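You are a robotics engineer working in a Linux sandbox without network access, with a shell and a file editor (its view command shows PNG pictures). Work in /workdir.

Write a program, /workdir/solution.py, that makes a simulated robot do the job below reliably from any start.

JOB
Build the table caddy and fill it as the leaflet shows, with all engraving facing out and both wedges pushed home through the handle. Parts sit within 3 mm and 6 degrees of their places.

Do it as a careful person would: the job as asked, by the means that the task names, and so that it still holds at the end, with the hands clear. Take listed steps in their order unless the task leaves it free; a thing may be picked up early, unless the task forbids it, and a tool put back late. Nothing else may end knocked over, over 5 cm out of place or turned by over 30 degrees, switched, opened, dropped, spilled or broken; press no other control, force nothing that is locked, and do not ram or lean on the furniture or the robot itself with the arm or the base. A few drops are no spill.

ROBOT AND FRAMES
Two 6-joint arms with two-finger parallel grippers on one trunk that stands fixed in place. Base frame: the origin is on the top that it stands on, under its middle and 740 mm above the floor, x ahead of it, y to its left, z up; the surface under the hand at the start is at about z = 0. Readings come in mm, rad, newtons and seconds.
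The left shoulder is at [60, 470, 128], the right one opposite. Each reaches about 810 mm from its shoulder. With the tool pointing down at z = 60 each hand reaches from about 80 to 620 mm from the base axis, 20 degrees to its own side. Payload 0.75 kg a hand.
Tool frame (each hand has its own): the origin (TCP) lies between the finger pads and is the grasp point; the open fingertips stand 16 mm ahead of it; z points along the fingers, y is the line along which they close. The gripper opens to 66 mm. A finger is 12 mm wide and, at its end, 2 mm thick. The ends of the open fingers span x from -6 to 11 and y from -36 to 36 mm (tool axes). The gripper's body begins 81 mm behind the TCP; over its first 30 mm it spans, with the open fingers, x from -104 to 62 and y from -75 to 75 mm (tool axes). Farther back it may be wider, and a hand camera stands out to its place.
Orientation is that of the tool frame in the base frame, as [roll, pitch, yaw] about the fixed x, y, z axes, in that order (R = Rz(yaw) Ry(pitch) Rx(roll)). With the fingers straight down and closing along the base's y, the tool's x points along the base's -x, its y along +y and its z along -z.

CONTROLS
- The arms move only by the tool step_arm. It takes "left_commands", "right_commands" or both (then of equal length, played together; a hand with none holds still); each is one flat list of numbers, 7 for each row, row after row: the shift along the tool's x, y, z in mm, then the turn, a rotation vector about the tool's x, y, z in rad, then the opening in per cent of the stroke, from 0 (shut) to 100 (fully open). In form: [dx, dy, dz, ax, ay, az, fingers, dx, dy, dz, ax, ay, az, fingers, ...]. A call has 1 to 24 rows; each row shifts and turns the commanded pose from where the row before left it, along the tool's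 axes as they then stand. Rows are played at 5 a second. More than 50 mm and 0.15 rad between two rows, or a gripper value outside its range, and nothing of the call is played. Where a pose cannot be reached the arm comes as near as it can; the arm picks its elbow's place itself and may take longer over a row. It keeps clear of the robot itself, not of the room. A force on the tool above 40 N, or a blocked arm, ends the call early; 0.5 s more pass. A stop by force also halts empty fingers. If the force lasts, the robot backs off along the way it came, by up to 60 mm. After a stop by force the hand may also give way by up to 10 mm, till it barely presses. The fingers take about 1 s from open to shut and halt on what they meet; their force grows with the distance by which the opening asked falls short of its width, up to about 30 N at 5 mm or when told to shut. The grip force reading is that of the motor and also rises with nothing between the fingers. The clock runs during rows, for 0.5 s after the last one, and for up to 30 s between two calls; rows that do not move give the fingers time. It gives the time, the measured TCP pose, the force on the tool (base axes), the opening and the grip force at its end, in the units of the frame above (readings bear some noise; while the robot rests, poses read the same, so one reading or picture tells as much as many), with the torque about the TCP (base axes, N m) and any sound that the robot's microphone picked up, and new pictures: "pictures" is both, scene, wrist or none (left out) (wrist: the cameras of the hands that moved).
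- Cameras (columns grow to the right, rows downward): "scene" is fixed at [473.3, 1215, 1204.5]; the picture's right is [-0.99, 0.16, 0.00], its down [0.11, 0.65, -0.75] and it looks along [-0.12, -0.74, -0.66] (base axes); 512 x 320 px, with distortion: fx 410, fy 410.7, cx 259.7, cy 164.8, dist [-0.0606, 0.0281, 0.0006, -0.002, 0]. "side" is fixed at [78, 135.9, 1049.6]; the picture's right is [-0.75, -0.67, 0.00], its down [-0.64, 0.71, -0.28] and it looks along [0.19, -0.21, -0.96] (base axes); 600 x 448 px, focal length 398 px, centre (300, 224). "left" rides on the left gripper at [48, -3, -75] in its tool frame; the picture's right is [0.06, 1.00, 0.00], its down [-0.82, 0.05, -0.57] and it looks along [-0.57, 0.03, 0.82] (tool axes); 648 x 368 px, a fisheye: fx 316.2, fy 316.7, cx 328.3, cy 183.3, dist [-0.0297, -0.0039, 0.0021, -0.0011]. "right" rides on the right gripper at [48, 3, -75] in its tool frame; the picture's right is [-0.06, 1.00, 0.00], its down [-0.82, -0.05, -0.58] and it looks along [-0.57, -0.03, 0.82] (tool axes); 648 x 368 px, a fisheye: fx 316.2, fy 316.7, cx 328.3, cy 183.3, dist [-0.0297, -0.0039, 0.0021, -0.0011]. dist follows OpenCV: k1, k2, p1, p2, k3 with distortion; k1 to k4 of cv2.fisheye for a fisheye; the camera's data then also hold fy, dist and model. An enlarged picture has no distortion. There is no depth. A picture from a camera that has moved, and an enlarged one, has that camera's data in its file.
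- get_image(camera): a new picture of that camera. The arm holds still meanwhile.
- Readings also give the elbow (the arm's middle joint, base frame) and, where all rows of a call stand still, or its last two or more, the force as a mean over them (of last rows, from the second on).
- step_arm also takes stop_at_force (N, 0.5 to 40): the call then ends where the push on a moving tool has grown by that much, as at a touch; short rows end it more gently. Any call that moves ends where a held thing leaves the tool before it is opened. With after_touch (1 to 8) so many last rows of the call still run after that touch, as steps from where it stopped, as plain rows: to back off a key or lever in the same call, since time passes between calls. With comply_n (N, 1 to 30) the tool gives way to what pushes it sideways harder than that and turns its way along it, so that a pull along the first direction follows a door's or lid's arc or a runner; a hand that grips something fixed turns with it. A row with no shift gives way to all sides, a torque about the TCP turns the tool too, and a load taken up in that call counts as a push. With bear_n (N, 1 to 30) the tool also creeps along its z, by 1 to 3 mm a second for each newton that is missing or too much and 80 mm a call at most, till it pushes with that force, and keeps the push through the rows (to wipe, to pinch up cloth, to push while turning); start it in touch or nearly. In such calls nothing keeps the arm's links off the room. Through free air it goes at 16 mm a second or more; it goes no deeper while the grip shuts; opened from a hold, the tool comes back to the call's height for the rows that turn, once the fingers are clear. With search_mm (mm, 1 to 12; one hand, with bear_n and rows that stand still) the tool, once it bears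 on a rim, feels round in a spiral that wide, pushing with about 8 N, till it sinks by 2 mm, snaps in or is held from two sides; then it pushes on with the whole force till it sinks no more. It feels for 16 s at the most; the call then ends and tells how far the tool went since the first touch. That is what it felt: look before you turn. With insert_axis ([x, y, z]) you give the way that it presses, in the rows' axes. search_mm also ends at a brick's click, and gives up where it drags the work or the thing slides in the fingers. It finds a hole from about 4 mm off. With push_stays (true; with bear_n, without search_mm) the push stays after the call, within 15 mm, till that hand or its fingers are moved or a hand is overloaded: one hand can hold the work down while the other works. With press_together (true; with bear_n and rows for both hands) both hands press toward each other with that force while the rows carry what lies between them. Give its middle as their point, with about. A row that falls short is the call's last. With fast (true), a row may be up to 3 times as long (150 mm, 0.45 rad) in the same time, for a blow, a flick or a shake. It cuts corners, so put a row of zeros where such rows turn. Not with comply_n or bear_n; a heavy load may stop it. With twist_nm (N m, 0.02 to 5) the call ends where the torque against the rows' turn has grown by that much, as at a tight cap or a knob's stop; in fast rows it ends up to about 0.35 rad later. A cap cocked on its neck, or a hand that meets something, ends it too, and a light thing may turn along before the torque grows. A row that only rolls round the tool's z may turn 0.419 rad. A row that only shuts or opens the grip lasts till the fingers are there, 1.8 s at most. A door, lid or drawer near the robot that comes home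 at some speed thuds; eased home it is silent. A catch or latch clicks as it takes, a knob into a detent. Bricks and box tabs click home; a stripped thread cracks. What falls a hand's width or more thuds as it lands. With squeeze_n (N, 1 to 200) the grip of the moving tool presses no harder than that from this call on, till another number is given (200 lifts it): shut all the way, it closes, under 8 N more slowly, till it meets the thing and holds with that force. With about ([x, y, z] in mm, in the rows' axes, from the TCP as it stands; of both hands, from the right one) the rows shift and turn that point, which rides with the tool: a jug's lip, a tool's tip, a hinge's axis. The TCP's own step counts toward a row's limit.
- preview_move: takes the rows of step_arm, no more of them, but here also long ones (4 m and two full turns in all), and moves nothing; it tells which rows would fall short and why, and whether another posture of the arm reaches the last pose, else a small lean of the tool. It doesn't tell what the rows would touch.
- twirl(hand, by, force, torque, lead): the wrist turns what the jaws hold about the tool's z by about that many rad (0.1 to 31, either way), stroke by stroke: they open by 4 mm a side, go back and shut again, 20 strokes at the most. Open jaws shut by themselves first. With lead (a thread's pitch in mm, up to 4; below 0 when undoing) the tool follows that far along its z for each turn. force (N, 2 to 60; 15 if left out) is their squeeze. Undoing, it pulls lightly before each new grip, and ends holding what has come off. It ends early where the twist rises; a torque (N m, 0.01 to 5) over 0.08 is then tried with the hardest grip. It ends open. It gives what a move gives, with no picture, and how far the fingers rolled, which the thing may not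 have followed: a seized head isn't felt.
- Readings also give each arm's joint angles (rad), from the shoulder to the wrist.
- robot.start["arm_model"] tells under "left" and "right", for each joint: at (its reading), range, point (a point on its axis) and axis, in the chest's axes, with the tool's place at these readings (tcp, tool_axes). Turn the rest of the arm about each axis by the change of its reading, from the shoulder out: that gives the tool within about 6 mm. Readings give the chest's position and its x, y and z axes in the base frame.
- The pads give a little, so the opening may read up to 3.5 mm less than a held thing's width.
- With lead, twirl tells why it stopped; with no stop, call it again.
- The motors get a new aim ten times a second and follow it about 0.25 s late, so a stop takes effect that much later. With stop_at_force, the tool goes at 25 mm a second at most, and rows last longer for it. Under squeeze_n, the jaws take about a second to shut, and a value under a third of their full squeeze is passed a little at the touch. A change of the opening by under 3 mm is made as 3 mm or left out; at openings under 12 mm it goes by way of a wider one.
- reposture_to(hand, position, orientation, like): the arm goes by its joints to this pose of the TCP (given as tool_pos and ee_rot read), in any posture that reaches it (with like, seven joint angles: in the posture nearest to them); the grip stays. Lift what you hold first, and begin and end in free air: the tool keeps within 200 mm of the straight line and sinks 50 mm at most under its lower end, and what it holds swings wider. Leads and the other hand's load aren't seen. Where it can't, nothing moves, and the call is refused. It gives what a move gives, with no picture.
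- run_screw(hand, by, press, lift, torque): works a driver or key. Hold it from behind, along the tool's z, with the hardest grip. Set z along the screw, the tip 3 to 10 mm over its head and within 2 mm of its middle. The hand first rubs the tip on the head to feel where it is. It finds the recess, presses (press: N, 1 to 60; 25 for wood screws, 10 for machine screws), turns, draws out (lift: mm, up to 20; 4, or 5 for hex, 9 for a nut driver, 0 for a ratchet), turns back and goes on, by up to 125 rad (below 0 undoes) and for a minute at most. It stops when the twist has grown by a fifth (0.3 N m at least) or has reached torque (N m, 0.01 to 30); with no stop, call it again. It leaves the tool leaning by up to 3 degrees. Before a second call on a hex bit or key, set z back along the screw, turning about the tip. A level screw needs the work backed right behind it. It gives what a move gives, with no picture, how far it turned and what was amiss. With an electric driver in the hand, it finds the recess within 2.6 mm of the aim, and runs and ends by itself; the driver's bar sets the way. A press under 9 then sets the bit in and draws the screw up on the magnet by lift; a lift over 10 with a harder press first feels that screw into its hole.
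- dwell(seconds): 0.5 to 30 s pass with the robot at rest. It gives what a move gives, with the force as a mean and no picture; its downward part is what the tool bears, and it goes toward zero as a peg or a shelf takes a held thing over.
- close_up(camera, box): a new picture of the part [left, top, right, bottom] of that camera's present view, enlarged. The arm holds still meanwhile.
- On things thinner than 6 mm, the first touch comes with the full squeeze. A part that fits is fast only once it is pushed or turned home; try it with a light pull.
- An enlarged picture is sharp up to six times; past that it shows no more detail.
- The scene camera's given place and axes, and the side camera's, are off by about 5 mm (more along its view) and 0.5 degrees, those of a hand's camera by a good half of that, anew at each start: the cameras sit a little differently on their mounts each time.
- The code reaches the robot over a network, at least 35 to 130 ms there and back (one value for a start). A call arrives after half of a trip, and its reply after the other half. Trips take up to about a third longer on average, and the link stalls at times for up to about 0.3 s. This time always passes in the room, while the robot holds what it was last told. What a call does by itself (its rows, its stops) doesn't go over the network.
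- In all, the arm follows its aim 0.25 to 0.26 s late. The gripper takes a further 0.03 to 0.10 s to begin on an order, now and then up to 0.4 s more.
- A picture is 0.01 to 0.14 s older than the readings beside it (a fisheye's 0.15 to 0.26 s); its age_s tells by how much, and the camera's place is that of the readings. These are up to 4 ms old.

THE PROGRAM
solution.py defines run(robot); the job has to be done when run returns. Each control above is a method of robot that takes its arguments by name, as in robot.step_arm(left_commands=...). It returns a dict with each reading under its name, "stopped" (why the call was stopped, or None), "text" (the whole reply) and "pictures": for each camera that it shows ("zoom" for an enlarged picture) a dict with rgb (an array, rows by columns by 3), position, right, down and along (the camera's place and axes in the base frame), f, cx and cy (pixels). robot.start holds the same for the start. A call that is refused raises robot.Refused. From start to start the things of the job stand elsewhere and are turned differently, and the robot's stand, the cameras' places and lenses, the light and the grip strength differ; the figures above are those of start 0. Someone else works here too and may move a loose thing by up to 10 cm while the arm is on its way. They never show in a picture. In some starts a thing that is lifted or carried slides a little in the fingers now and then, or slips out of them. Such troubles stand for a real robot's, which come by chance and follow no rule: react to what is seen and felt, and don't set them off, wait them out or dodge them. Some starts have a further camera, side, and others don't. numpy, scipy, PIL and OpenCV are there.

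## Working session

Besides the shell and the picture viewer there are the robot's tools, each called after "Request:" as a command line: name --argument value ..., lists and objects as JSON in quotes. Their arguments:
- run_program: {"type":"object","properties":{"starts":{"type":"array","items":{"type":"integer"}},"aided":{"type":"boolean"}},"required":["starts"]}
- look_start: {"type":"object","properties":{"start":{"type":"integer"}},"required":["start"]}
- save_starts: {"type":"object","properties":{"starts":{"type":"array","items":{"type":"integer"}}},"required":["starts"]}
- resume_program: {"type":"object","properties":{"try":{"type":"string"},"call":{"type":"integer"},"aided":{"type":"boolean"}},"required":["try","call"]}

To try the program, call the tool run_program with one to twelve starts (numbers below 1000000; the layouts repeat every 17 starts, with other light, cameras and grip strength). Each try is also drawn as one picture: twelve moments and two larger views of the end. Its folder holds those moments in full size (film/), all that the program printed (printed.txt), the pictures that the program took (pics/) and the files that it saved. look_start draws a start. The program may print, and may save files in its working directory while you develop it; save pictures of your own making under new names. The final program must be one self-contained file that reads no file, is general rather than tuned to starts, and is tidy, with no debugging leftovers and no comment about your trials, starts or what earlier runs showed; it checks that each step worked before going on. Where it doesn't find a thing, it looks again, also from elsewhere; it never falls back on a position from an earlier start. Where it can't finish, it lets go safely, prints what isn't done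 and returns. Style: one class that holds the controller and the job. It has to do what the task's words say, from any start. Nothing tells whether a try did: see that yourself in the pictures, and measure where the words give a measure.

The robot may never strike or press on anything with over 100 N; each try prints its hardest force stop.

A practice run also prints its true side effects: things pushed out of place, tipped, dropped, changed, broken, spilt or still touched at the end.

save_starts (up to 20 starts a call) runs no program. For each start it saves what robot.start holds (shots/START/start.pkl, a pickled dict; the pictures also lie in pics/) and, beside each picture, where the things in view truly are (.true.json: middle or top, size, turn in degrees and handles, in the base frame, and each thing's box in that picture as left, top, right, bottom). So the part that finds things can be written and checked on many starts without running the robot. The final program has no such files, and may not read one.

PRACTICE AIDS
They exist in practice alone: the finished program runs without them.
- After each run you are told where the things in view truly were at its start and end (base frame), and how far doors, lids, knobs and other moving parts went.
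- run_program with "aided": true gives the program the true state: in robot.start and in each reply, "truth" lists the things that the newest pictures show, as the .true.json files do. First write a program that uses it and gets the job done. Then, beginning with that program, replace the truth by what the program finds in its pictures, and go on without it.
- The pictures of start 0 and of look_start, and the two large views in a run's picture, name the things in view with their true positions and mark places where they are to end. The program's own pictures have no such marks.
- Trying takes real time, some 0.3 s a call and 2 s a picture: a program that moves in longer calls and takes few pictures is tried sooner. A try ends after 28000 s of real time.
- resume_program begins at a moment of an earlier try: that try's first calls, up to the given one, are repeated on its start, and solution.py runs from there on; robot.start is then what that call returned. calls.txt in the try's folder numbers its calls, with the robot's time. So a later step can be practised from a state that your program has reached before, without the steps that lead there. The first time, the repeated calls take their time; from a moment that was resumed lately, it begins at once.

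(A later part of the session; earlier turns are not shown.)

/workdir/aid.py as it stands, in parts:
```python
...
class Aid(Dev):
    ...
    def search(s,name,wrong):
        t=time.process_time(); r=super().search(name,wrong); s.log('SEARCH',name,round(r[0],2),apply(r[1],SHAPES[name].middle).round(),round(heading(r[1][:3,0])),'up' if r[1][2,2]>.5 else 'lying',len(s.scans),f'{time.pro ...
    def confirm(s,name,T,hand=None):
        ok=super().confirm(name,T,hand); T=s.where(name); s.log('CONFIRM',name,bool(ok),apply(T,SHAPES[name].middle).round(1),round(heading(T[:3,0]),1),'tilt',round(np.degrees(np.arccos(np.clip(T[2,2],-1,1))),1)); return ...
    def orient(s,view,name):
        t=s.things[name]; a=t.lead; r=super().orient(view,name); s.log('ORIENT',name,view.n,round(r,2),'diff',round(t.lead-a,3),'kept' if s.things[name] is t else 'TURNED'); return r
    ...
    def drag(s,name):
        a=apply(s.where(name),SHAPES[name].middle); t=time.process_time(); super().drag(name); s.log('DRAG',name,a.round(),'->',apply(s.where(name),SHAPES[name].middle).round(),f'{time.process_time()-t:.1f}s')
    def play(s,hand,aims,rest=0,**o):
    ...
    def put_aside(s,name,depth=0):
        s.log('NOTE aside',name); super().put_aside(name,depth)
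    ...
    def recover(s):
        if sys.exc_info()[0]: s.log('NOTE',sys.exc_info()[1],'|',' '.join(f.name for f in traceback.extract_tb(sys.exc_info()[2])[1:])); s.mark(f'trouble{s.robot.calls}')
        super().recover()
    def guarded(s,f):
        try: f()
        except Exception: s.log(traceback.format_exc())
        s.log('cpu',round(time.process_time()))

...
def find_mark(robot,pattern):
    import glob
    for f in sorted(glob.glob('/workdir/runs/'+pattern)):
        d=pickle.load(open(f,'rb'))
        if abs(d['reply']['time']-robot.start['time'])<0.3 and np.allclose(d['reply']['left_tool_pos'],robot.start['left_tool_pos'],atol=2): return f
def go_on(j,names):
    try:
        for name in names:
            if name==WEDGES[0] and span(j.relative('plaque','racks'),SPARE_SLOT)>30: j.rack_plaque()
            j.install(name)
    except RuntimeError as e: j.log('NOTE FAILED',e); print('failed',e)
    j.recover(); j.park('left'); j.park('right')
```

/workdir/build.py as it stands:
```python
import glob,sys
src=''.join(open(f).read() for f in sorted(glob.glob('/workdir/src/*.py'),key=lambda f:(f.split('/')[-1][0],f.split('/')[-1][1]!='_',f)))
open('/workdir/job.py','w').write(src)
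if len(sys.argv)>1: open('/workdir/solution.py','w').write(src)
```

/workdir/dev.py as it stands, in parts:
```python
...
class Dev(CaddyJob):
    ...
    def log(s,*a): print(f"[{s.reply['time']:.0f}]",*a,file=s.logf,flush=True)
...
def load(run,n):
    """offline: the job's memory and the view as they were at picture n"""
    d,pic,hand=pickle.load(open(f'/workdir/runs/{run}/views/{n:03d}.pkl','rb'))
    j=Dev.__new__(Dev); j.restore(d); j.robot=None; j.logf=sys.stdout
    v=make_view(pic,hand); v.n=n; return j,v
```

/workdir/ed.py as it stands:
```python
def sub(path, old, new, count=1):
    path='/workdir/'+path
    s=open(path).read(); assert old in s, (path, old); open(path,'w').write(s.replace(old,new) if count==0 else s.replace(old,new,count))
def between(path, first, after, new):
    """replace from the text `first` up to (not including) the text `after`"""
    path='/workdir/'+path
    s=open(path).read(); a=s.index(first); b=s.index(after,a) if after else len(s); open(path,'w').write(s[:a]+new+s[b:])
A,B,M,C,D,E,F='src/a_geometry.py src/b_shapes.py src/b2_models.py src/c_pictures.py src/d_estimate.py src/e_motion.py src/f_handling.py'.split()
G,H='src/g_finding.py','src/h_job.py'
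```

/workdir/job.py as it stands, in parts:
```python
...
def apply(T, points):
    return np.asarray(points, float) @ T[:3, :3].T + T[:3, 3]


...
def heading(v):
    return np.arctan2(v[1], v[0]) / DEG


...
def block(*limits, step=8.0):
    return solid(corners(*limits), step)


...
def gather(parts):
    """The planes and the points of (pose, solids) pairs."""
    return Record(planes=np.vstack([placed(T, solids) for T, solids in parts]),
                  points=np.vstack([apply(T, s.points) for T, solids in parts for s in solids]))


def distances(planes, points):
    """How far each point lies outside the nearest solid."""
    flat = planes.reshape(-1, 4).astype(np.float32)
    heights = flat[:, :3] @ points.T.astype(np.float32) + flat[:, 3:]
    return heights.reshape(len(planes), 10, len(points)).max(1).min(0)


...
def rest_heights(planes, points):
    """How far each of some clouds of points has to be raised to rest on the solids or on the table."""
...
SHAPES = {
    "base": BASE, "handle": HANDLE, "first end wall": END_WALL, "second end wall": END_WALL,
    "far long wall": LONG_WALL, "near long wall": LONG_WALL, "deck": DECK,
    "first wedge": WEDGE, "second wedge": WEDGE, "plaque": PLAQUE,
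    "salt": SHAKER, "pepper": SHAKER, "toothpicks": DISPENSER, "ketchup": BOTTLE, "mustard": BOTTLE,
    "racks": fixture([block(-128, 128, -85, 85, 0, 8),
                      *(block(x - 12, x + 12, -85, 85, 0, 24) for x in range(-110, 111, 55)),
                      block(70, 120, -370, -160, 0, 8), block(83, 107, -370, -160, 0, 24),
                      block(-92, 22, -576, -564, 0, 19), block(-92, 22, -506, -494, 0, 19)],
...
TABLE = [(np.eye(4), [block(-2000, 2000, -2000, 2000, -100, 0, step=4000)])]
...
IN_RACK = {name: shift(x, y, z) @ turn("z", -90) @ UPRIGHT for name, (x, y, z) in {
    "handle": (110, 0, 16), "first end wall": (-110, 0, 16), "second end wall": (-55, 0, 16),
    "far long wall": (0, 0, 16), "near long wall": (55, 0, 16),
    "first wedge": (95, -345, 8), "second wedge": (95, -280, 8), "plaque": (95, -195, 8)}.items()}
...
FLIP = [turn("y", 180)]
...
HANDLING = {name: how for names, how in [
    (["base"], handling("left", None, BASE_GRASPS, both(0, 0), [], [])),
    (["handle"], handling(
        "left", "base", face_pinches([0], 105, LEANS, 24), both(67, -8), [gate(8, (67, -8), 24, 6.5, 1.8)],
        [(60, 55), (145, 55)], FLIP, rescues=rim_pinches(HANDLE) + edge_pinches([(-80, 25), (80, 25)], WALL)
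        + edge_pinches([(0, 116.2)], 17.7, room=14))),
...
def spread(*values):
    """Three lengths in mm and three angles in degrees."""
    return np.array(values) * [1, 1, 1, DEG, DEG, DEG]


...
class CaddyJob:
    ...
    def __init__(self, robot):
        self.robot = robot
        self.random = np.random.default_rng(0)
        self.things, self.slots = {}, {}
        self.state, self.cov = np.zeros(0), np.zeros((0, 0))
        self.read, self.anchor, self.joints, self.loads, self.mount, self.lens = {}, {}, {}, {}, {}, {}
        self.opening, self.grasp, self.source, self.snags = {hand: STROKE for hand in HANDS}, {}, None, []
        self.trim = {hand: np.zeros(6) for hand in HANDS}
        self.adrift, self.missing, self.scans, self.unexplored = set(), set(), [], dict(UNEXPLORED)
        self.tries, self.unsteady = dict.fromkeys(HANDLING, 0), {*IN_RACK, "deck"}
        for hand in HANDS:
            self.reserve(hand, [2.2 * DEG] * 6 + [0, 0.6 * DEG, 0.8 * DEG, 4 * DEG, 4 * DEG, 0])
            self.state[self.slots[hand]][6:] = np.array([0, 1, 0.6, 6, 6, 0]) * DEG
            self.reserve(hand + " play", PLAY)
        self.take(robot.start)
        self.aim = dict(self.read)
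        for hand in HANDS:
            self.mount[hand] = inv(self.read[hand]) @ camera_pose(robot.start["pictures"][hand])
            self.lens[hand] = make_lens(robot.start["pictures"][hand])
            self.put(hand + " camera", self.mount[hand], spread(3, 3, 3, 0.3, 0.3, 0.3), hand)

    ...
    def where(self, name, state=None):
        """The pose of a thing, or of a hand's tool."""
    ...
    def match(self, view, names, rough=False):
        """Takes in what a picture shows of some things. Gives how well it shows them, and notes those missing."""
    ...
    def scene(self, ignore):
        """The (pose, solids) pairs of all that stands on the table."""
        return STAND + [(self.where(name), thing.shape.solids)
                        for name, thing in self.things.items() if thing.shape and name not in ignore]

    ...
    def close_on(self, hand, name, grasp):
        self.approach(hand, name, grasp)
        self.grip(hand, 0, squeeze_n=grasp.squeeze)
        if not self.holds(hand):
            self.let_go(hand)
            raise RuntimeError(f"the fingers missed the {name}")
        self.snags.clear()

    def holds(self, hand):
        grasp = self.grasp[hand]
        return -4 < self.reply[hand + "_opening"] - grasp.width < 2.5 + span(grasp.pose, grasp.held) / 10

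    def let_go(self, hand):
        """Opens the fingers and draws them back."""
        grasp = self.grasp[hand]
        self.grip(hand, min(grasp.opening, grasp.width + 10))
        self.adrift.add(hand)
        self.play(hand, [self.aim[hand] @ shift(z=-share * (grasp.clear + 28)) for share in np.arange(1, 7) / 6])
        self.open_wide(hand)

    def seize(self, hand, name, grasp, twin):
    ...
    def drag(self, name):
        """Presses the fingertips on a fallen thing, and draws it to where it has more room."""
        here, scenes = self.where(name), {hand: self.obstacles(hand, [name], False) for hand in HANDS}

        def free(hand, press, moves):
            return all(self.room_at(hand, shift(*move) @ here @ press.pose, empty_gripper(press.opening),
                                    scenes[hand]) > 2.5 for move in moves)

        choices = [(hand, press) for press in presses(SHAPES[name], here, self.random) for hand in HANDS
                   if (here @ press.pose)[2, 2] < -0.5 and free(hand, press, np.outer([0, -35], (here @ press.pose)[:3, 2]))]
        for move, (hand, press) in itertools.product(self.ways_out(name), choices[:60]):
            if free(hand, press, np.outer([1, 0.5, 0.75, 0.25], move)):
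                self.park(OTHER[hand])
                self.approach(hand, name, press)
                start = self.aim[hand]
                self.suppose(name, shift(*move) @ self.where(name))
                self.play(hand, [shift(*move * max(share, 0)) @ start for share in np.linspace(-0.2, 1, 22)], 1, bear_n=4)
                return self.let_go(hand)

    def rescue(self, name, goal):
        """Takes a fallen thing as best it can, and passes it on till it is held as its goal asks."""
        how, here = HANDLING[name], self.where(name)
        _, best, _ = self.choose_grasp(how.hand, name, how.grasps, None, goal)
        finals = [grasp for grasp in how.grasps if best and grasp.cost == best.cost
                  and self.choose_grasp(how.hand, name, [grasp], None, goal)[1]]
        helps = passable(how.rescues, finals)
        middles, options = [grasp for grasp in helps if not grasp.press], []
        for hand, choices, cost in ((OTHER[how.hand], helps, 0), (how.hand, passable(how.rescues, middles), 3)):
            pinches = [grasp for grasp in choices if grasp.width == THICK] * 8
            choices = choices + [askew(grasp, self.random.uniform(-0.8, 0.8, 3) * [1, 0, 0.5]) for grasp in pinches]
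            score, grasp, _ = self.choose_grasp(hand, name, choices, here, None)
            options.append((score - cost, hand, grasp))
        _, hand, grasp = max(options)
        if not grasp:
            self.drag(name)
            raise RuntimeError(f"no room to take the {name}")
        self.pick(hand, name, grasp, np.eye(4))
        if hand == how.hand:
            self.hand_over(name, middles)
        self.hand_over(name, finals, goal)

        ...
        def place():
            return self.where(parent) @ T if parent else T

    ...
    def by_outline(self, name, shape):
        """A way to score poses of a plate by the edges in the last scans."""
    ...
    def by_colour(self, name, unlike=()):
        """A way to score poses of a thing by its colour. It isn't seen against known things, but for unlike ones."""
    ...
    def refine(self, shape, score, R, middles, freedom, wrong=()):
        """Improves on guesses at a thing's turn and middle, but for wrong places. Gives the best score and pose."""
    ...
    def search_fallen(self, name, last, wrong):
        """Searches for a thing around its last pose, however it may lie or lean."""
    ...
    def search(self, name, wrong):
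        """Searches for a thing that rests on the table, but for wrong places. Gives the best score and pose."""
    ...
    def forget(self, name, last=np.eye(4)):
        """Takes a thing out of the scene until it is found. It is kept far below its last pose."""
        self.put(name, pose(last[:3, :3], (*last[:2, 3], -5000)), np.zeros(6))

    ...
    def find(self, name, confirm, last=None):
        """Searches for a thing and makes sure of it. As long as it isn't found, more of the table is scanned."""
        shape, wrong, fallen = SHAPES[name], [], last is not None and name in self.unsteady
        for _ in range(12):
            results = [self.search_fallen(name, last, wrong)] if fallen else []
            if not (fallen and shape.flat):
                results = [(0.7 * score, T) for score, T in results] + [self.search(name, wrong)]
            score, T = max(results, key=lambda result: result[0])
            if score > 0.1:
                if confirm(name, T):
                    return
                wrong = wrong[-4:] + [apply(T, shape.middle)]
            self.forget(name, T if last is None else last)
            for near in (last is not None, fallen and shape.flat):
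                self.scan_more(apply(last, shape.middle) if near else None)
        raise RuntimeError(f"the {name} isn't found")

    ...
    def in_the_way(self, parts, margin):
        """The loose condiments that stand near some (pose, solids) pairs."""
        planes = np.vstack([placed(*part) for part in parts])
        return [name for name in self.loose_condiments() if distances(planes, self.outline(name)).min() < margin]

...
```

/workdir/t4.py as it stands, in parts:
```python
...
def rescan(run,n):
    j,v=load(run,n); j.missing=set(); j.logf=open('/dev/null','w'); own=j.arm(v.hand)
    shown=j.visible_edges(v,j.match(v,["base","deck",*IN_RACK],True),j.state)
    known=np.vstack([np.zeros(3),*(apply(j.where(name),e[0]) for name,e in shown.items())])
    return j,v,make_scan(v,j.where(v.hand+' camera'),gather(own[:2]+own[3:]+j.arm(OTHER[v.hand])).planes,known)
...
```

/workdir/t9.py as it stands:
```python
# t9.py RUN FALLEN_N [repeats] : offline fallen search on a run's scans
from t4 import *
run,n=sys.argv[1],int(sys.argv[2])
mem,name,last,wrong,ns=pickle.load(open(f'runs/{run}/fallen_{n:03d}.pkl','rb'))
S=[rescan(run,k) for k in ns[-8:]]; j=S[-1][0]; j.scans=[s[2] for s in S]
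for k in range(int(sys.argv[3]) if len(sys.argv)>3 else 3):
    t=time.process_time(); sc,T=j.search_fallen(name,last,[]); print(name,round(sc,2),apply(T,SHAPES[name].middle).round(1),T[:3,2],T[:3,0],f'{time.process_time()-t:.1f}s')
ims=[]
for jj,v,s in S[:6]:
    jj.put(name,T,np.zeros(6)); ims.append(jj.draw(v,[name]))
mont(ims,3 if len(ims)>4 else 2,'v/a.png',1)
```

```bash
cd /workdir && cp -r src v/src_ctx12a && python3 - <<'EOF'
from ed import *
between(G,'    def search_fallen(','    def search(self','''    def search_fallen(self, name, last, wrong):
        """Searches for a thing around its last pose, however it may lie, lean or be caught upright."""
        shape, count, noise, uniform = SHAPES[name], 16000, self.random.standard_t, self.random.uniform
        if shape.flat:
            score, headings = self.by_outline(name, shape), heading(last[:3, 0]) + 20 * noise(1.5, count)
            tilts = np.clip(uniform(-40, 220, count), 0, 180)
        else:
            score, headings = self.by_colour(name, ["racks", "base", "deck", *IN_RACK]), uniform(0, 360, count)
            tilts = np.clip(uniform(-30, 150, count), 0, 90)
        angles = np.c_[headings, tilts + 3 * noise(3, count), 3 * noise(1, count)]
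        R, origin = Rotation.from_euler("ZXZ", angles, True).as_matrix(), apply(last, shape.middle) * [1, 1, 0]
        middles = origin + np.clip(45 * noise(4, (count, 3)), -240, 240) * [1, 1, 0]
        probes = np.vstack([shape.points[::4], shape.covered]) - shape.middle
        planes = gather(TABLE + self.scene([name])).planes
        middles[:, 2] = shape.thick / 2 * np.abs(R[:, 2, 2]) + rest_heights(
            planes, probes @ R.transpose(0, 2, 1) + middles[:, None])
        R[:3000] = Rotation.from_rotvec(0.04 * noise(2, (3000, 3))).as_matrix() @ last[:3, :3]
        middles[:3000] = origin + 12 * noise(3, (3000, 3)) + np.outer(uniform(25, 120, 3000), Z)

        def plausible(R, middles, step):
            scores = score(R, middles, step)
            if shape.flat:
                scores -= np.linalg.norm(middles - origin, axis=1) / 1500
                ranks = np.argsort(-scores)
                scores[ranks[500:]] = -1
                for k in ranks[:500]:
                    depth = -distances(planes, middles[k] + probes[::2] @ R[k].T).min()
                    scores[k] -= max(depth - 3 - step / 2, 0) / 10
            return scores

        best, T = self.refine(shape, plausible, R, middles, spread(1, 1, 0.7, 1.2, 0.6, 0.6), wrong)
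        return best, T @ FLIP[0] if name == "deck" and T[2, 2] < 0 else T

''')
EOF
python3 build.py; ls runs/047_start76/fallen_* | head -8; python3 t9.py 047_start74 192; python3 t9.py 047_start76 $(grep -l . runs/047_start76/fallen_2*.pkl | head -1 | sed 's/.*fallen_//; s/.pkl//')
```

```text
runs/047_start76/fallen_045.pkl
runs/047_start76/fallen_083.pkl
runs/047_start76/fallen_100.pkl
runs/047_start76/fallen_134.pkl
runs/047_start76/fallen_1426.pkl
runs/047_start76/fallen_172.pkl
runs/047_start76/fallen_211.pkl
runs/047_start76/fallen_234.pkl
far long wall -0.01 [224.4 -33.3  42.5] [ 0.06 -1.    0.01] [ 1.    0.06 -0.03] 3.5s
far long wall 0.0 [223.3 -31.6  40.9] [ 0.04 -1.   -0.01] [ 1.    0.04 -0.  ] 3.4s
far long wall -0.0 [224.2 -33.4  42.8] [ 0.06 -1.    0.  ] [ 1.    0.06 -0.04] 3.1s
far long wall -0.02 [219.4 -30.8  41.5] [-0.06 -0.98 -0.17] [ 0.99 -0.08  0.14] 3.3s
far long wall -0.07 [228.3 -29.9  36.5] [-0.01 -0.98 -0.21] [ 1.   -0.02  0.05] 3.4s
far long wall -0.01 [220.3 -28.7  39.8] [-0.07 -0.96 -0.26] [ 0.99 -0.1   0.11] 2.8s
```

```bash
cd /workdir && grep -n "scan \|FALLEN" runs/047_start76/log.txt | sed -n '/14[0-9][0-9]\]/p' | head; python3 t9.py 047_start76 211 1
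```

```text
878:[1434] scan 208 (array([233.68, -31.03]), 'left', -35)
888:[1440] scan 209 (array([233.68, -31.03]), 'left', 35)
897:[1450] scan 210 (array([233.68, -31.03]), 'right', -35)
905:[1456] scan 211 (array([233.68, -31.03]), 'right', 35)
906:[1456] FALLEN far long wall 0.25 [599. -45.  31.] n [-0.17 -0.08  0.98] x [0.98 0.08 0.18] 4 2.2s
far long wall -0.02 [219.4 -30.8  41.5] [-0.06 -0.98 -0.17] [ 0.99 -0.08  0.14] 3.3s
```

View /workdir/v/a.png

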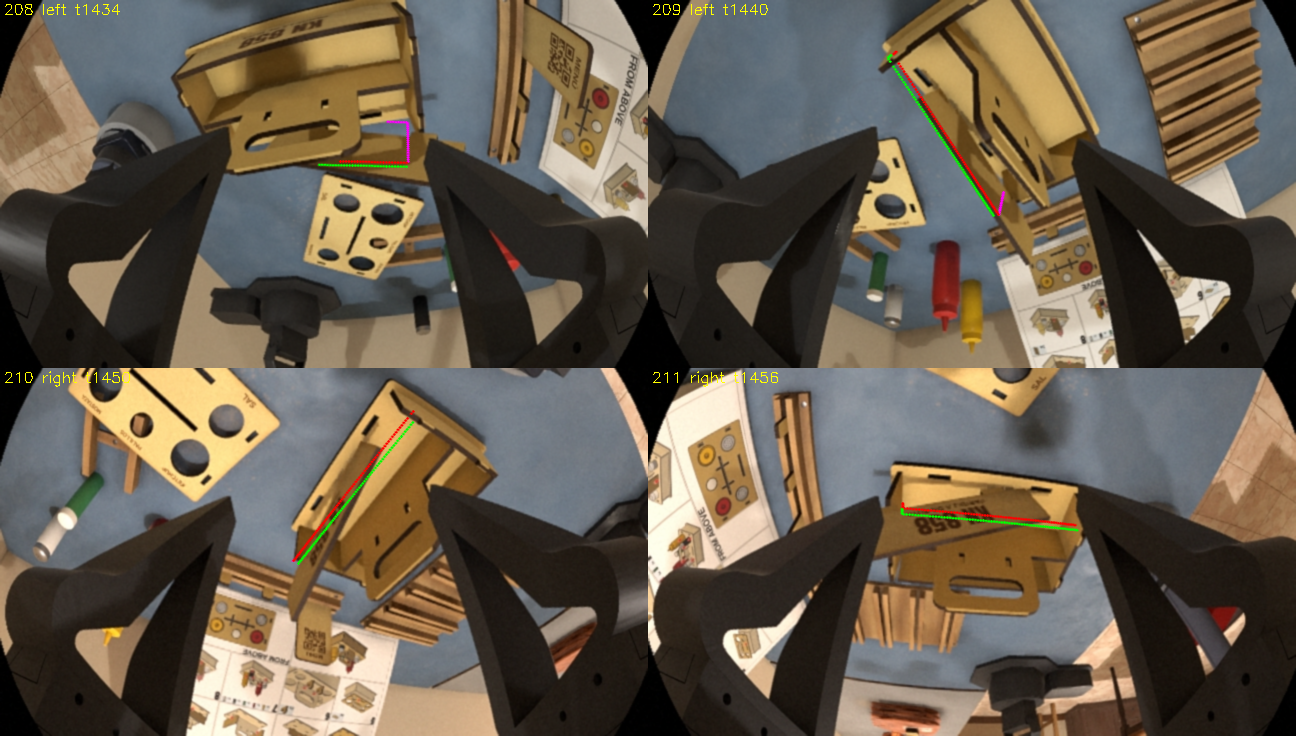

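```bash
cd /workdir && python3 - <<'EOF'
from ed import *
between(G,'        middles = origin + np.clip(45','        def plausible','''        moves, caught = np.clip(45 * noise(4, (count, 3)), -240, 240), slice(count // 3)
        R[caught] = last[:3, :3] @ Rotation.from_rotvec(noise(2, (count // 3, 3)) * [0.05, 0.04, 0.12]).as_matrix()
        moves[caught] = moves[caught] * [0.4, 0.25, 0.25] @ last[:3, :3].T
        middles, planes = origin + moves * [1, 1, 0], gather(TABLE + self.scene([name])).planes
        probes = np.vstack([shape.points[::4], shape.covered]) - shape.middle
        middles[:, 2] = shape.thick / 2 * np.abs(R[:, 2, 2]) + rest_heights(
            planes, probes @ R.transpose(0, 2, 1) + middles[:, None])
        middles[caught, 2] -= np.maximum(uniform(-60, 60, count // 3), 0)

''')
sub(G,'SHAPES[name], 16000, self','SHAPES[name], 21000, self')
EOF
python3 build.py; python3 t9.py 047_start74 192; python3 t9.py 047_start76 211
```

```text
far long wall -0.01 [224.7 -20.7  44.9] [ 0.04 -0.91 -0.41] [ 1.    0.06 -0.03] 3.0s
far long wall -0.01 [224.4 -33.2  42.4] [ 0.07 -1.   -0.01] [ 1.    0.07 -0.04] 2.9s
far long wall 0.01 [220.6  -5.2  20.2] [ 0.06 -0.96 -0.28] [ 1.    0.07 -0.02] 3.0s
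far long wall 0.1 [263.1 -30.1  68. ] [ 0.04 -1.   -0.01] [0.91 0.03 0.41] 3.2s
far long wall 0.1 [263.7 -30.3  67.9] [ 0.03 -1.   -0.  ] [0.91 0.03 0.41] 3.1s
far long wall 0.11 [263.6 -30.3  68.5] [ 0.04 -1.   -0.  ] [0.91 0.03 0.41] 3.1s
```

```bash
cd /workdir && python3 - <<'EOF'
from ed import *
sub(G,'scores -= np.linalg.norm(middles - origin, axis=1) / 1500','scores += 0.2 - np.linalg.norm(middles - origin, axis=1) / 1500')
EOF
python3 build.py; cat > t20.py <<'EOF'
# regression of the fallen search against later confirmed poses
from t4 import *
import glob
for f in sorted(glob.glob(f'runs/{sys.argv[1]}/log.txt')):
    run=f.split('/')[1]; L=open(f).read().split('\n'); last_scan=None; done=set()
    for k,l in enumerate(L):
        if m:=re.match(r'\[\d+\] scan (\d+)',l): last_scan=int(m[1])
        if m:=re.match(r'\[\d+\] FALLEN (.*?) (-?[\d.]+) \[(.*?)\]',l):
            name=m[1]
            if name in done or (SHAPES[name].flat!=(len(sys.argv)<3)): continue
            done.add(name); pos=None
            for l2 in L[k:]:
                if c:=re.match(rf'\[\d+\] CHECK {name} \S+ True \[(.*?)\]',l2): pos=np.array(c[1].split(),float)
                if 'SEIZED' in l2 or 'NOTE' in l2 and 'aside' not in l2: break
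            try: mem,name,last,wrong,ns=pickle.load(open(f'runs/{run}/fallen_{last_scan:03d}.pkl','rb'))
            except Exception as e: print(run,name,'no pickle'); continue
            S=[rescan(run,n) for n in ns[-8:]]; j=S[-1][0]; j.scans=[s[2] for s in S]
            sc,T=j.search_fallen(name,last,[]); p=apply(T,SHAPES[name].middle); old=np.array(m[3].split(),float)
            print(run,last_scan,name,'new',round(sc,2),p.round(),'err',None if pos is None else round(np.linalg.norm(p-pos)),'| old',m[2],None if pos is None else round(np.linalg.norm(old-pos)),flush=True)
EOF
(python3 t20.py '047_start7[146]' > /tmp/t20a.txt 2>&1 &) ; python3 t20.py '047_start[68][19]' > /tmp/t20b.txt 2>&1; python3 t20.py '047_start79' >> /tmp/t20b.txt 2>&1; sleep 30; cat /tmp/t20a.txt /tmp/t20b.txt
```

```text
047_start71 43 handle new 0.5 [216. -56.  13.] err 1 | old 0.34 1
047_start71 101 first end wall new 0.91 [362.  31.  15.] err 1 | old 0.75 1
047_start71 133 second end wall new 1.04 [141. 198.   5.] err 1 | old 0.87 2
047_start71 164 near long wall new 0.64 [335.  97.  24.] err 2 | old 0.5 1
047_start71 209 far long wall new 0.46 [208.  12. 158.] err 0 | old 0.35 1
047_start71 245 deck new 0.86 [ 282. -129.   38.] err 1 | old 0.59 1
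047_start71 283 second wedge new 0.63 [188.  60.  68.] err 3 | old 0.48 4
047_start71 334 first wedge new 0.81 [ 347. -129.    3.] err 1 | old 0.69 2
047_start71 595 plaque new 0.82 [222.  37. 108.] err 1 | old 0.71 1
047_start74 53 handle new 0.6 [234. -59.  12.] err 2 | old 0.45 2
047_start74 85 first end wall new 0.5 [333.  90.  35.] err 2 | old 0.35 1
047_start74 111 second end wall new 0.84 [109.  18.  34.] err 2 | old 0.64 1
047_start74 141 near long wall new 0.85 [250. 118.   4.] err 1 | old 0.71 1
047_start74 192 far long wall new 0.19 [225. -21.  45.] err 376 | old 0.27 6
047_start74 217 deck new 0.51 [ 227. -170.    3.] err 1 | old 0.4 1
047_start74 254 second wedge new 0.69 [351.  63.   2.] err 1 | old 0.51 1
047_start74 277 first wedge new 0.57 [438.  77.   2.] err 2 | old 0.31 18
047_start76 45 handle new 0.59 [232. -52.  13.] err 1 | old 0.43 1
047_start76 83 first end wall new 0.73 [357.  14.   9.] err 1 | old 0.52 1
047_start76 134 second end wall new 0.98 [78. 43.  3.] err 1 | old 0.83 0
047_start76 172 near long wall new 0.89 [391. 231.  44.] err 2 | old 0.67 1
047_start76 211 far long wall new 0.3 [263. -30.  68.] err 338 | old 0.25 1
047_start69 41 handle new 0.33 [376.  75.  83.] err 4 | old 0.01 558
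047_start69 77 first end wall new 0.59 [338.  28.  33.] err 1 | old 0.39 2
047_start69 107 second end wall new 1.0 [81. 44.  2.] err 2 | old 0.8 2
047_start69 146 near long wall new 0.97 [246. 149.   3.] err 1 | old 0.82 2
047_start69 192 far long wall new 0.41 [226. -34.  57.] err 2 | old 0.04 107
047_start69 262 deck new 0.24 [230.  -3.  98.] err None | old 0.02 None
047_start81 44 handle new 0.57 [237. -55.  13.] err 1 | old 0.41 2
047_start81 76 first end wall new 0.52 [341.  41.  34.] err 2 | old 0.35 2
047_start81 104 second end wall new 0.66 [104.  27.   9.] err 2 | old 0.48 3
047_start81 138 near long wall new 0.91 [419. 200.  26.] err 2 | old 0.76 1
047_start81 201 far long wall new 0.93 [367. 223.  25.] err 2 | old 0.75 3
047_start79 42 handle new 0.65 [230. -20.  13.] err 1 | old 0.47 2
047_start79 80 first end wall new 0.44 [381.  58.  25.] err 1 | old 0.32 1
047_start79 102 second end wall new 0.52 [147. 128.  33.] err 1 | old 0.39 1
047_start79 134 near long wall new 0.93 [234. 119.   5.] err 2 | old 0.78 2
047_start79 176 far long wall new 0.71 [239. 132.   5.] err 2 | old 0.59 2
047_start79 229 deck new 0.5 [ 262. -126.    3.] err 1 | old 0.39 1
047_start79 275 second wedge new 0.19 [391. -19.  37.] err 8 | old 0.15 2
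047_start79 321 first wedge new 0.43 [278. 103.  16.] err 3 | old 0.26 3
047_start79 673 plaque new 0.64 [228.  36. 111.] err 2 | old 0.49 3
```

```bash
cd /workdir && python3 t9.py 047_start74 277 1; grep -n "truth caddy wedge" runs/047_start74/log.txt | tail -4
```

```text
first wedge 0.57 [437.8  76.5   1.7] [-0.08 -0.16  0.98] [ 0.07 -0.99 -0.15] 2.9s
1385:[1936]    truth caddy wedge [352.0, 61.0, 3.0] -43.0 180
1386:[1936]    truth caddy wedge [344.0, 3.0, 18.0] -72.0 90
1391:[1939]    truth caddy wedge [352.0, 61.0, 3.0] -43.0 180
1392:[1939]    truth caddy wedge [344.0, 3.0, 18.0] -72.0 90
```

View /workdir/v/a.png

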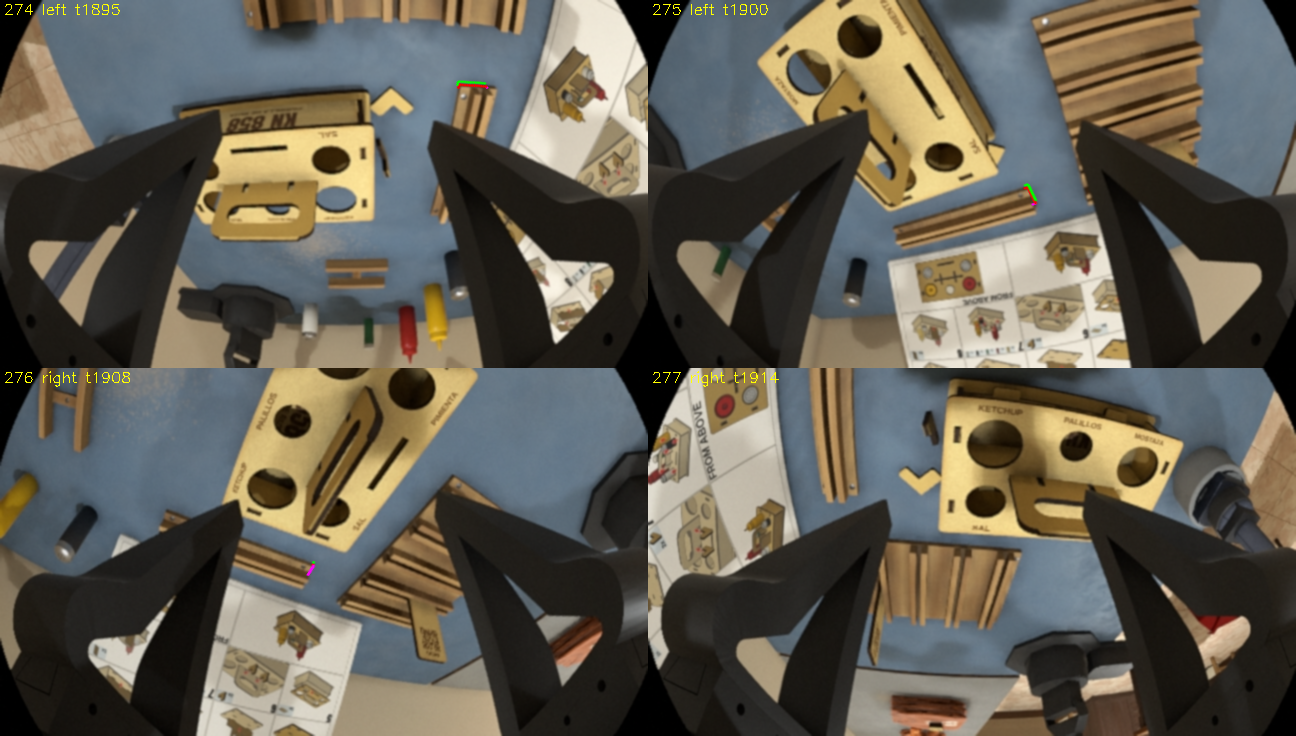

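```bash
cd /workdir && python3 - <<'EOF'
import re,glob,ast
for f in sorted(glob.glob('runs/047*/log.txt')):
    L=open(f).read().split('\n'); row=None
    for k,l in enumerate(L):
        if m:=re.match(r'\[\d+\] FALLEN (.*?) (-?[\d.]+) \[(.*?)\]',l):
            if row and len(row)>1: print(*row)
            row=[f[5:16]+' '+m[1]+' '+m[3]]; name=m[1]
            if name in('salt','pepper','toothpicks','ketchup','mustard'): row=None
        elif row and (c:=re.match(rf'\[\d+\] CHECK {name} \S+ (\w+)',l)):
            x=[re.search(rf"'{name}': \((.*?)\)",p) for p in L[k-3:k] if ' fit ' in p]
            x=[y for y in x if y]
            row.append(c[1][0]+':'+(x[-1][1].replace(' ','') if x else '-'))
            if len(row)==4:
                if sum(r[0]=='T' for r in row[1:])>1: print(*row)
                row=None
EOF
```

```text
047_start69 handle 377.  77.  80. T:0.97,256 T:0.86,194 T:0.92,207
047_start69 first end wall 337.  29.  35. T:0.86,110 T:0.93,164 T:0.89,104
047_start69 second end wall 81. 44.  2. T:1.0,120 T:1.0,122 T:1.0,118
047_start69 second end wall  301. -443.    3. T:0.99,120 T:0.99,151 T:0.98,151
047_start69 near long wall 246. 148.   3. T:1.0,175 T:0.92,225 T:0.88,228
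047_start69 far long wall 227. -33.  57. T:0.99,151 T:1.0,160 T:0.96,170
047_start71 handle 216. -56.  14. T:0.94,171 T:0.95,164 T:0.95,165
047_start71 first end wall 362.  31.  15. T:1.0,88 T:1.0,87 T:0.96,130
047_start71 first end wall 359.  36.   9. T:1.0,93 T:1.0,93 T:0.99,96
047_start71 second end wall 141. 199.   5. T:1.0,116 T:0.91,148 T:0.9,148
047_start71 near long wall 335.  97.  24. T:1.0,23 T:1.0,21 T:1.0,21
047_start71 far long wall 208.  11. 158. T:0.98,211 T:1.0,192 T:1.0,176
047_start71 deck  280. -129.   39. T:0.93,578 T:0.93,588 T:0.94,624
047_start71 second wedge 187.  59.  68. T:0.7,24 T:1.0,24 T:1.0,24
047_start71 second wedge 141. 220.   1. T:0.92,65 T:0.85,61 T:0.86,71
047_start71 first wedge  347. -129.    2. T:0.79,66 T:0.79,76 T:0.77,63
047_start71 plaque 222.  38. 108. T:0.94,135 T:0.97,52 T:0.92,52
047_start74 handle 234. -59.  12. T:0.93,172 T:0.94,170 T:0.93,169
047_start74 first end wall 333.  90.  34. T:0.99,150 T:0.98,172 T:0.96,104
047_start74 second end wall 109.  18.  32. T:0.98,164 T:0.77,104 T:0.99,161
047_start74 near long wall 250. 119.   4. T:1.0,176 T:0.91,247 T:0.96,246
047_start74 far long wall 605. -43.  13. T:0.89,46 T:0.86,48 T:0.87,46
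047_start74 deck  226. -170.    2. T:0.97,721 T:0.95,765 T:0.95,762
047_start74 second wedge 350.  64.   2. T:0.92,49 T:0.91,55 T:0.89,75
047_start74 first wedge 437.  75.   1. T:0.88,16 T:0.74,29 T:0.74,27
047_start76 handle 232. -52.  13. T:0.94,168 T:0.94,164 T:0.93,164
047_start76 first end wall 357.  14.   9. T:0.94,141 T:0.98,126 T:0.96,123
047_start76 first end wall  219. -440.    2. T:1.0,164 T:1.0,148 T:0.99,120
047_start76 second end wall 78. 43.  3. T:1.0,140 T:1.0,120 T:0.99,120
047_start76 near long wall 390. 231.  47. T:0.94,178 T:0.96,215 T:1.0,215
047_start76 far long wall 599. -45.  31. F:- T:0.7,42 T:0.91,22
047_start76 deck 224.  22. 117. T:0.94,571 T:0.96,464 T:0.97,467
047_start76 deck  107. -211.    3. T:0.93,708 T:0.95,733 T:0.96,744
047_start76 deck  255. -126.    8. T:0.91,686 T:0.91,719 T:0.94,718
047_start76 second wedge 196.  58.  83. T:0.94,48 T:0.92,52 T:0.95,38
047_start76 first wedge 280.  74.  68. T:0.94,19 T:0.92,24 T:0.92,24
047_start76 plaque 342.  39.   1. T:0.96,112 T:0.95,112 T:0.96,112
047_start79 handle 231. -20.  12. T:0.89,114 T:0.94,99 T:0.94,211
047_start79 first end wall 381.  59.  25. T:1.0,66 T:0.93,77 T:0.96,87
047_start79 second end wall 147. 128.  33. T:0.98,144 T:0.97,144 T:0.97,144
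047_start79 near long wall 233. 120.   4. T:1.0,176 T:0.89,240 T:0.92,246
047_start79 far long wall 239. 132.   5. T:1.0,177 T:0.9,230 T:0.98,210
047_start79 deck  262. -127.    2. T:0.97,709 T:0.95,750 T:0.99,712
047_start79 second wedge 395. -19.  31. T:0.79,42 T:0.73,36 F:0.21,28
047_start79 second wedge 344.  13.  11. T:0.9,31 T:0.84,43 T:0.85,61
047_start79 first wedge 280. 103.  13. T:0.89,64 T:0.93,69 T:0.92,70
047_start79 plaque 228.  37. 112. T:0.97,137 T:0.97,56 T:1.0,58
047_start81 handle 237. -56.  12. T:0.91,169 T:0.93,164 T:0.92,164
047_start81 first end wall 341.  42.  33. T:1.0,116 T:0.99,131 T:0.97,104
047_start81 second end wall 104.  26.   8. T:0.99,77 T:0.99,81 T:0.98,133
047_start81 near long wall 420. 201.  26. T:0.89,165 T:0.88,152 T:0.88,172
047_start81 near long wall 202. -97.  21. T:0.86,268 T:0.79,194 T:0.81,217
047_start81 far long wall 367. 224.  26. T:0.96,98 T:0.96,103 T:1.0,54
```

```bash
cd /workdir && python3 - <<'EOF'
from ed import *
sub(M,'block(-128, 128, -85, 85, 0, 8)','block(-128, 128, -85, 85, -20, 8)')
sub(M,'block(70, 120, -370, -160, 0, 8)','block(70, 120, -370, -160, -20, 8)')
sub(G,'max(depth - 3 - step / 2, 0) / 10','max(depth - 3 - step / 2, 0) / 6')
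EOF
python3 build.py; grep -n "def restore" -A22 dev.py; grep -n "^def load" -A16 dev.py; python3 t9.py 047_start74 277 4;  python3 t9.py 047_start79 275 3; grep -n "truth caddy wedge" runs/047_start79/log.txt | sed -n 1,4p
```

```text
27:    def restore(s,d):
28-        if isinstance(d,str): d=pickle.load(open(d,'rb'))
29-        if isinstance(d,tuple): d=d[0]
30-        s.anchor={}; s.scans=[]; s.unexplored={}; s.snags=[]; s.tries=dict.fromkeys(HANDLING,0); s.unsteady={*IN_RACK,'deck'}; s.__dict__.update(copy.deepcopy(d))
31-        for g in s.grasp.values(): g.__dict__.setdefault('held',g.pose)
32-        for n,t in s.things.items(): t.shape=t.shape or SHAPES.get(n); t.__dict__.setdefault('lead',0.03)
33-    def mark(s,tag):
34-        s.calls=s.robot.calls
35-        pickle.dump(s.memory(),open(f'mark_{tag}.pkl','wb')); s.log('MARK',tag,'call',s.calls)
36-    def take(s,reply):
37-        super().take(reply)
38-        if reply.get('stopped') or 'short' in reply.get('text',''): s.log('STOP',reply['stopped'],[l for l in reply['text'].split('\n') if not l.startswith(('left_','right_','chest','time'))])
39-    def snap(s,hand,points=None):
40-        v=super().snap(hand,points); s.n+=1; v.n=s.n
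41-        pic=list(s.robot.last['pictures'].values())[0]
42-        pickle.dump((s.memory(),pic,hand),open(f'views/{s.n:03d}.pkl','wb')); return v
43-    def fit(s,view,names,rough=False):
44-        t=time.process_time(); f=super().fit(view,names,rough)
45-        s.log('fit',view.n,view.hand,'rough' if rough else '',{n:(round(float(v),2),f.count[n]) for n,v in f.share.items()},f'{time.process_time()-t:.2f}s')
46-        if s.robot is not None: cv2.imwrite(f'views/{view.n:03d}.jpg',s.draw(view,names,f.state))
47-        return f
48-    def draw(s,view,names,state=None,scale=1):
49-        state=s.state if state is None else state
61:def load(run,n):
62-    """offline: the job's memory and the view as they were at picture n"""
63-    d,pic,hand=pickle.load(open(f'/workdir/runs/{run}/views/{n:03d}.pkl','rb'))
64-    j=Dev.__new__(Dev); j.restore(d); j.robot=None; j.logf=sys.stdout
65-    v=make_view(pic,hand); v.n=n; return j,v
first wedge 0.25 [434.2  76.    5.3] [0.   0.01 1.  ] [ 0.07 -1.    0.01] 2.9s
first wedge 0.45 [433.9  28.6  43.8] [-0.82 -0.05 -0.56] [-0.35 -0.74  0.58] 2.7s
first wedge 0.24 [436.8  76.7   6.7] [-0.15 -0.03  0.99] [ 0.09 -1.   -0.02] 2.7s
first wedge 0.44 [420.9  61.3  42.9] [-0.83 -0.07 -0.55] [-0.29 -0.79  0.54] 2.7s
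second wedge 0.11 [448.8 -55.   31.5] [-0.93  0.12  0.34] [-0.12 -0.99  0.04] 2.8s
second wedge 0.21 [389.4 -17.6  37.3] [-0.99  0.09 -0.06] [-0.09 -1.   -0.04] 2.7s
second wedge 0.19 [389.6 -17.8  37.3] [-0.99  0.11 -0.07] [-0.1  -0.99 -0.03] 2.8s
1286:[1839]    truth caddy wedge [343.0, 16.0, 10.0] -72.0 153
1287:[1839]    truth caddy wedge [395.0, -55.0, 24.0] -90.0 90
1292:[1844]    truth caddy wedge [343.0, 16.0, 10.0] -72.0 153
1293:[1844]    truth caddy wedge [395.0, -55.0, 24.0] -90.0 90
```

```bash
cd /workdir && python3 - <<'EOF'
from ed import *
sub(F,'''                return self.let_go(hand)

    def rescue(''','''                self.let_go(hand)
                return True
        return False

    def make_room(self, name):
        """Clears the condiments that stand around a fallen thing, or else drags it. Failing that, doubts its place."""
        here = self.where(name)
        others = [other for other in self.in_the_way([(here, SHAPES[name].solids)], 60)
                  if other != name and self.where(other)[2, 2] > 0.9]
        for other in others:
            self.put_aside(other)
        if not (others or self.drag(name)):
            self.doubted = [apply(here, SHAPES[name].middle)]
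            self.forget(name, here)

    def rescue(''')
sub(F,'''            self.drag(name)
            raise''','''            self.make_room(name)
            raise''')
sub(G,'''        shape, wrong, fallen = SHAPES[name], [], last is not None and name in self.unsteady
''','''        shape, fallen = SHAPES[name], last is not None and name in self.unsteady
        wrong, self.doubted = self.doubted, []
''')
sub(D,'''        self.tries, self.unsteady = dict.fromkeys(HANDLING, 0), {*IN_RACK, "deck"}''','''        self.tries, self.unsteady, self.doubted = dict.fromkeys(HANDLING, 0), {*IN_RACK, "deck"}, []''')
sub('dev.py',"s.snags=[];","s.snags=[]; s.doubted=[];")
sub('aid.py',"super().drag(name); s.log('DRAG',name,a.round()","ok=super().drag(name); s.log('DRAG',name,ok,a.round()")
sub('aid.py',"""f'{time.process_time()-t:.1f}s')
    def play(s,hand,aims,rest=0,**o):
        super().play(hand,aims,rest,**o)
        if 'bear_n'""","""f'{time.process_time()-t:.1f}s'); return ok
    def play(s,hand,aims,rest=0,**o):
        super().play(hand,aims,rest,**o)
        if 'bear_n'""")
EOF
python3 build.py; cat dev_res.py; cat dev_drop.py; sed -n 1,27p dev.py; grep -n "MARK trouble\(264\|342\|872\)\b" runs/047_start7[149]/log.txt
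```

```text
import sys
sys.path.insert(0,'/workdir')
from aid import *
def run(robot):
    j=Dropper(robot,find_mark(robot,'041*/mark_deck.pkl'))
    j.arm_drops(ORDER,int(robot.start['time']))
    j.guarded(lambda: go_on(j,ORDER[6:]))
import sys
sys.path.insert(0,'/workdir')
from aid import *
def run(robot):
    j=Dropper(robot)
    j.arm_drops(ORDER,int(abs(robot.start['left_tool_pos'][0])*10))
    j.guarded(j.do_job)
import sys,os,pickle,time,traceback,copy
sys.path.insert(0,'/workdir')
from job import *
import job
np.set_printoptions(precision=2,suppress=True,linewidth=170)
def deg(g): return np.r_[g[:3],np.degrees(g[3:])]
def xyz(T): return np.r_[T[:3,3],Rotation.from_matrix(T[:3,:3]).as_euler('xyz',degrees=True)]
class Spy:
    def __init__(s,r): s.r=r; s.start=r.start; s.Refused=r.Refused; s.calls=0; s.last=None
    def __getattr__(s,n):
        def call(**k): s.calls+=1; s.last=getattr(s.r,n)(**k); return s.last
        return call
class Dev(CaddyJob):
    def __init__(s,robot,resume=None):
        robot=Spy(robot); s.n=0; s.logf=open('log.txt','w'); os.makedirs('views',exist_ok=True)
        if resume:
            s.restore(resume); s.robot=robot; robot.calls=getattr(s,'calls',0); s.take(robot.start)
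        else: super().__init__(robot)
    def accept(s,f): s.state,s.cov=f.state,f.cov
    def log(s,*a): print(f"[{s.reply['time']:.0f}]",*a,file=s.logf,flush=True)
    def memory(s):
        if s.robot is not None: s.calls=s.robot.calls
        d={k:v for k,v in s.__dict__.items() if k not in('robot','logf','views','scans')}
        d['reply']={k:v for k,v in s.reply.items() if k!='pictures'}
        d['things']={n:Record(**{**t.__dict__,'shape':None if t.shape is SHAPES.get(n) else t.shape}) for n,t in s.things.items()}
        return d
    def restore(s,d):
runs/047_start71/log.txt:409:[673] MARK trouble342 call 342
runs/047_start74/log.txt:1228:[1802] MARK trouble872 call 872
runs/047_start79/log.txt:359:[552] MARK trouble264 call 264
```

```bash
cd /workdir && cat > dev_res.py <<'EOF'
import sys,re
sys.path.insert(0,'/workdir')
from aid import *
def run(robot):
    f=find_mark(robot,'04[5-9]*/mark_trouble*.pkl') or find_mark(robot,'0[5-9]*/mark_trouble*.pkl')
    L=open(os.path.dirname(f)+'/log.txt').read().split('\n'); tag=os.path.basename(f)[5:-4]
    k=[i for i,l in enumerate(L) if f'MARK {tag} ' in l][0]
    name=[m[1] for l in L[:k] if (m:=re.search(r'NOTE DROP (.*?) [\d.]+ ',l))][-1]
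    j=Aid(robot,f); j.tries[name]=7; j.log('resumed',f,name)
    j.guarded(lambda: (j.recover(),go_on(j,[name])))
EOF
cp dev_res.py solution.py
```

```text
(no output)
```

Request:
resume_program --try "047_start79" --call 264 --aided true

```text
start 79: the program ran to its end; ended at 705 s after 68 calls; force stops 0; side effects: none; picture: runs/049_start79/film.png
truly, at the start (base frame, mm): caddy base middle [209.0, 40.0, 5.0], turned -124.0 degrees; caddy end wall middle [190.0, 295.0, 40.0], turned -90.0 degrees; engraved caddy wall middle [300.0, 295.0, 37.0], turned -90.0 degrees; caddy end wall middle [245.0, 295.0, 40.0], turned -90.0 degrees; engraved caddy wall middle [355.0, 295.0, 37.0], turned -90.0 degrees; caddy handle middle [410.0, 295.0, 75.0], turned -90.0 degrees; ketchup bottle middle [608.0, -355.0, 73.0], turned 85.0 degrees; mustard bottle middle [375.0, -220.0, 73.0], turned -105.0 degrees; salt shaker middle [338.0, -499.0, 44.0], turned -125.0 degrees; pepper shaker middle [543.0, -396.0, 44.0], turned 22.0 degrees; toothpick dispenser middle [434.0, -397.0, 44.0], turned 73.0 degrees; caddy deck middle [265.0, -240.0, 23.0], turned -90.0 degrees; caddy wedge middle [395.0, 13.0, 24.0], turned -90.0 degrees; caddy wedge middle [395.0, -52.0, 24.0], turned -90.0 degrees; menu plaque middle [395.0, 100.0, 64.0], turned -90.0 degrees; caddy leaflet middle [540.0, 75.0, 133.0], turned -94.0 degrees
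truly, at the end (base frame, mm): caddy base middle [226.0, 17.0, 5.0], turned -178.0 degrees; caddy end wall middle [194.0, 120.0, 9.0], turned 140.0 degrees; engraved caddy wall middle [300.0, 295.0, 37.0], turned -90.0 degrees; caddy end wall middle [245.0, 295.0, 40.0], turned -90.0 degrees; engraved caddy wall middle [355.0, 295.0, 37.0], turned -90.0 degrees; caddy handle middle [226.0, 17.0, 69.0], turned 2.0 degrees; ketchup bottle middle [608.0, -355.0, 73.0], turned 85.0 degrees; mustard bottle middle [375.0, -220.0, 73.0], turned -105.0 degrees; salt shaker middle [338.0, -499.0, 44.0], turned -125.0 degrees; pepper shaker middle [543.0, -396.0, 44.0], turned 22.0 degrees; toothpick dispenser middle [434.0, -397.0, 44.0], turned 73.0 degrees; caddy deck middle [265.0, -240.0, 23.0], turned -90.0 degrees; caddy wedge middle [395.0, 9.0, 24.0], turned -90.0 degrees; caddy wedge middle [395.0, -52.0, 24.0], turned -90.0 degrees; menu plaque middle [392.0, 127.0, 64.0], turned -90.0 degrees; caddy leaflet middle [540.0, 75.0, 133.0], turned -94.0 degrees
failed no free way for the left arm
```

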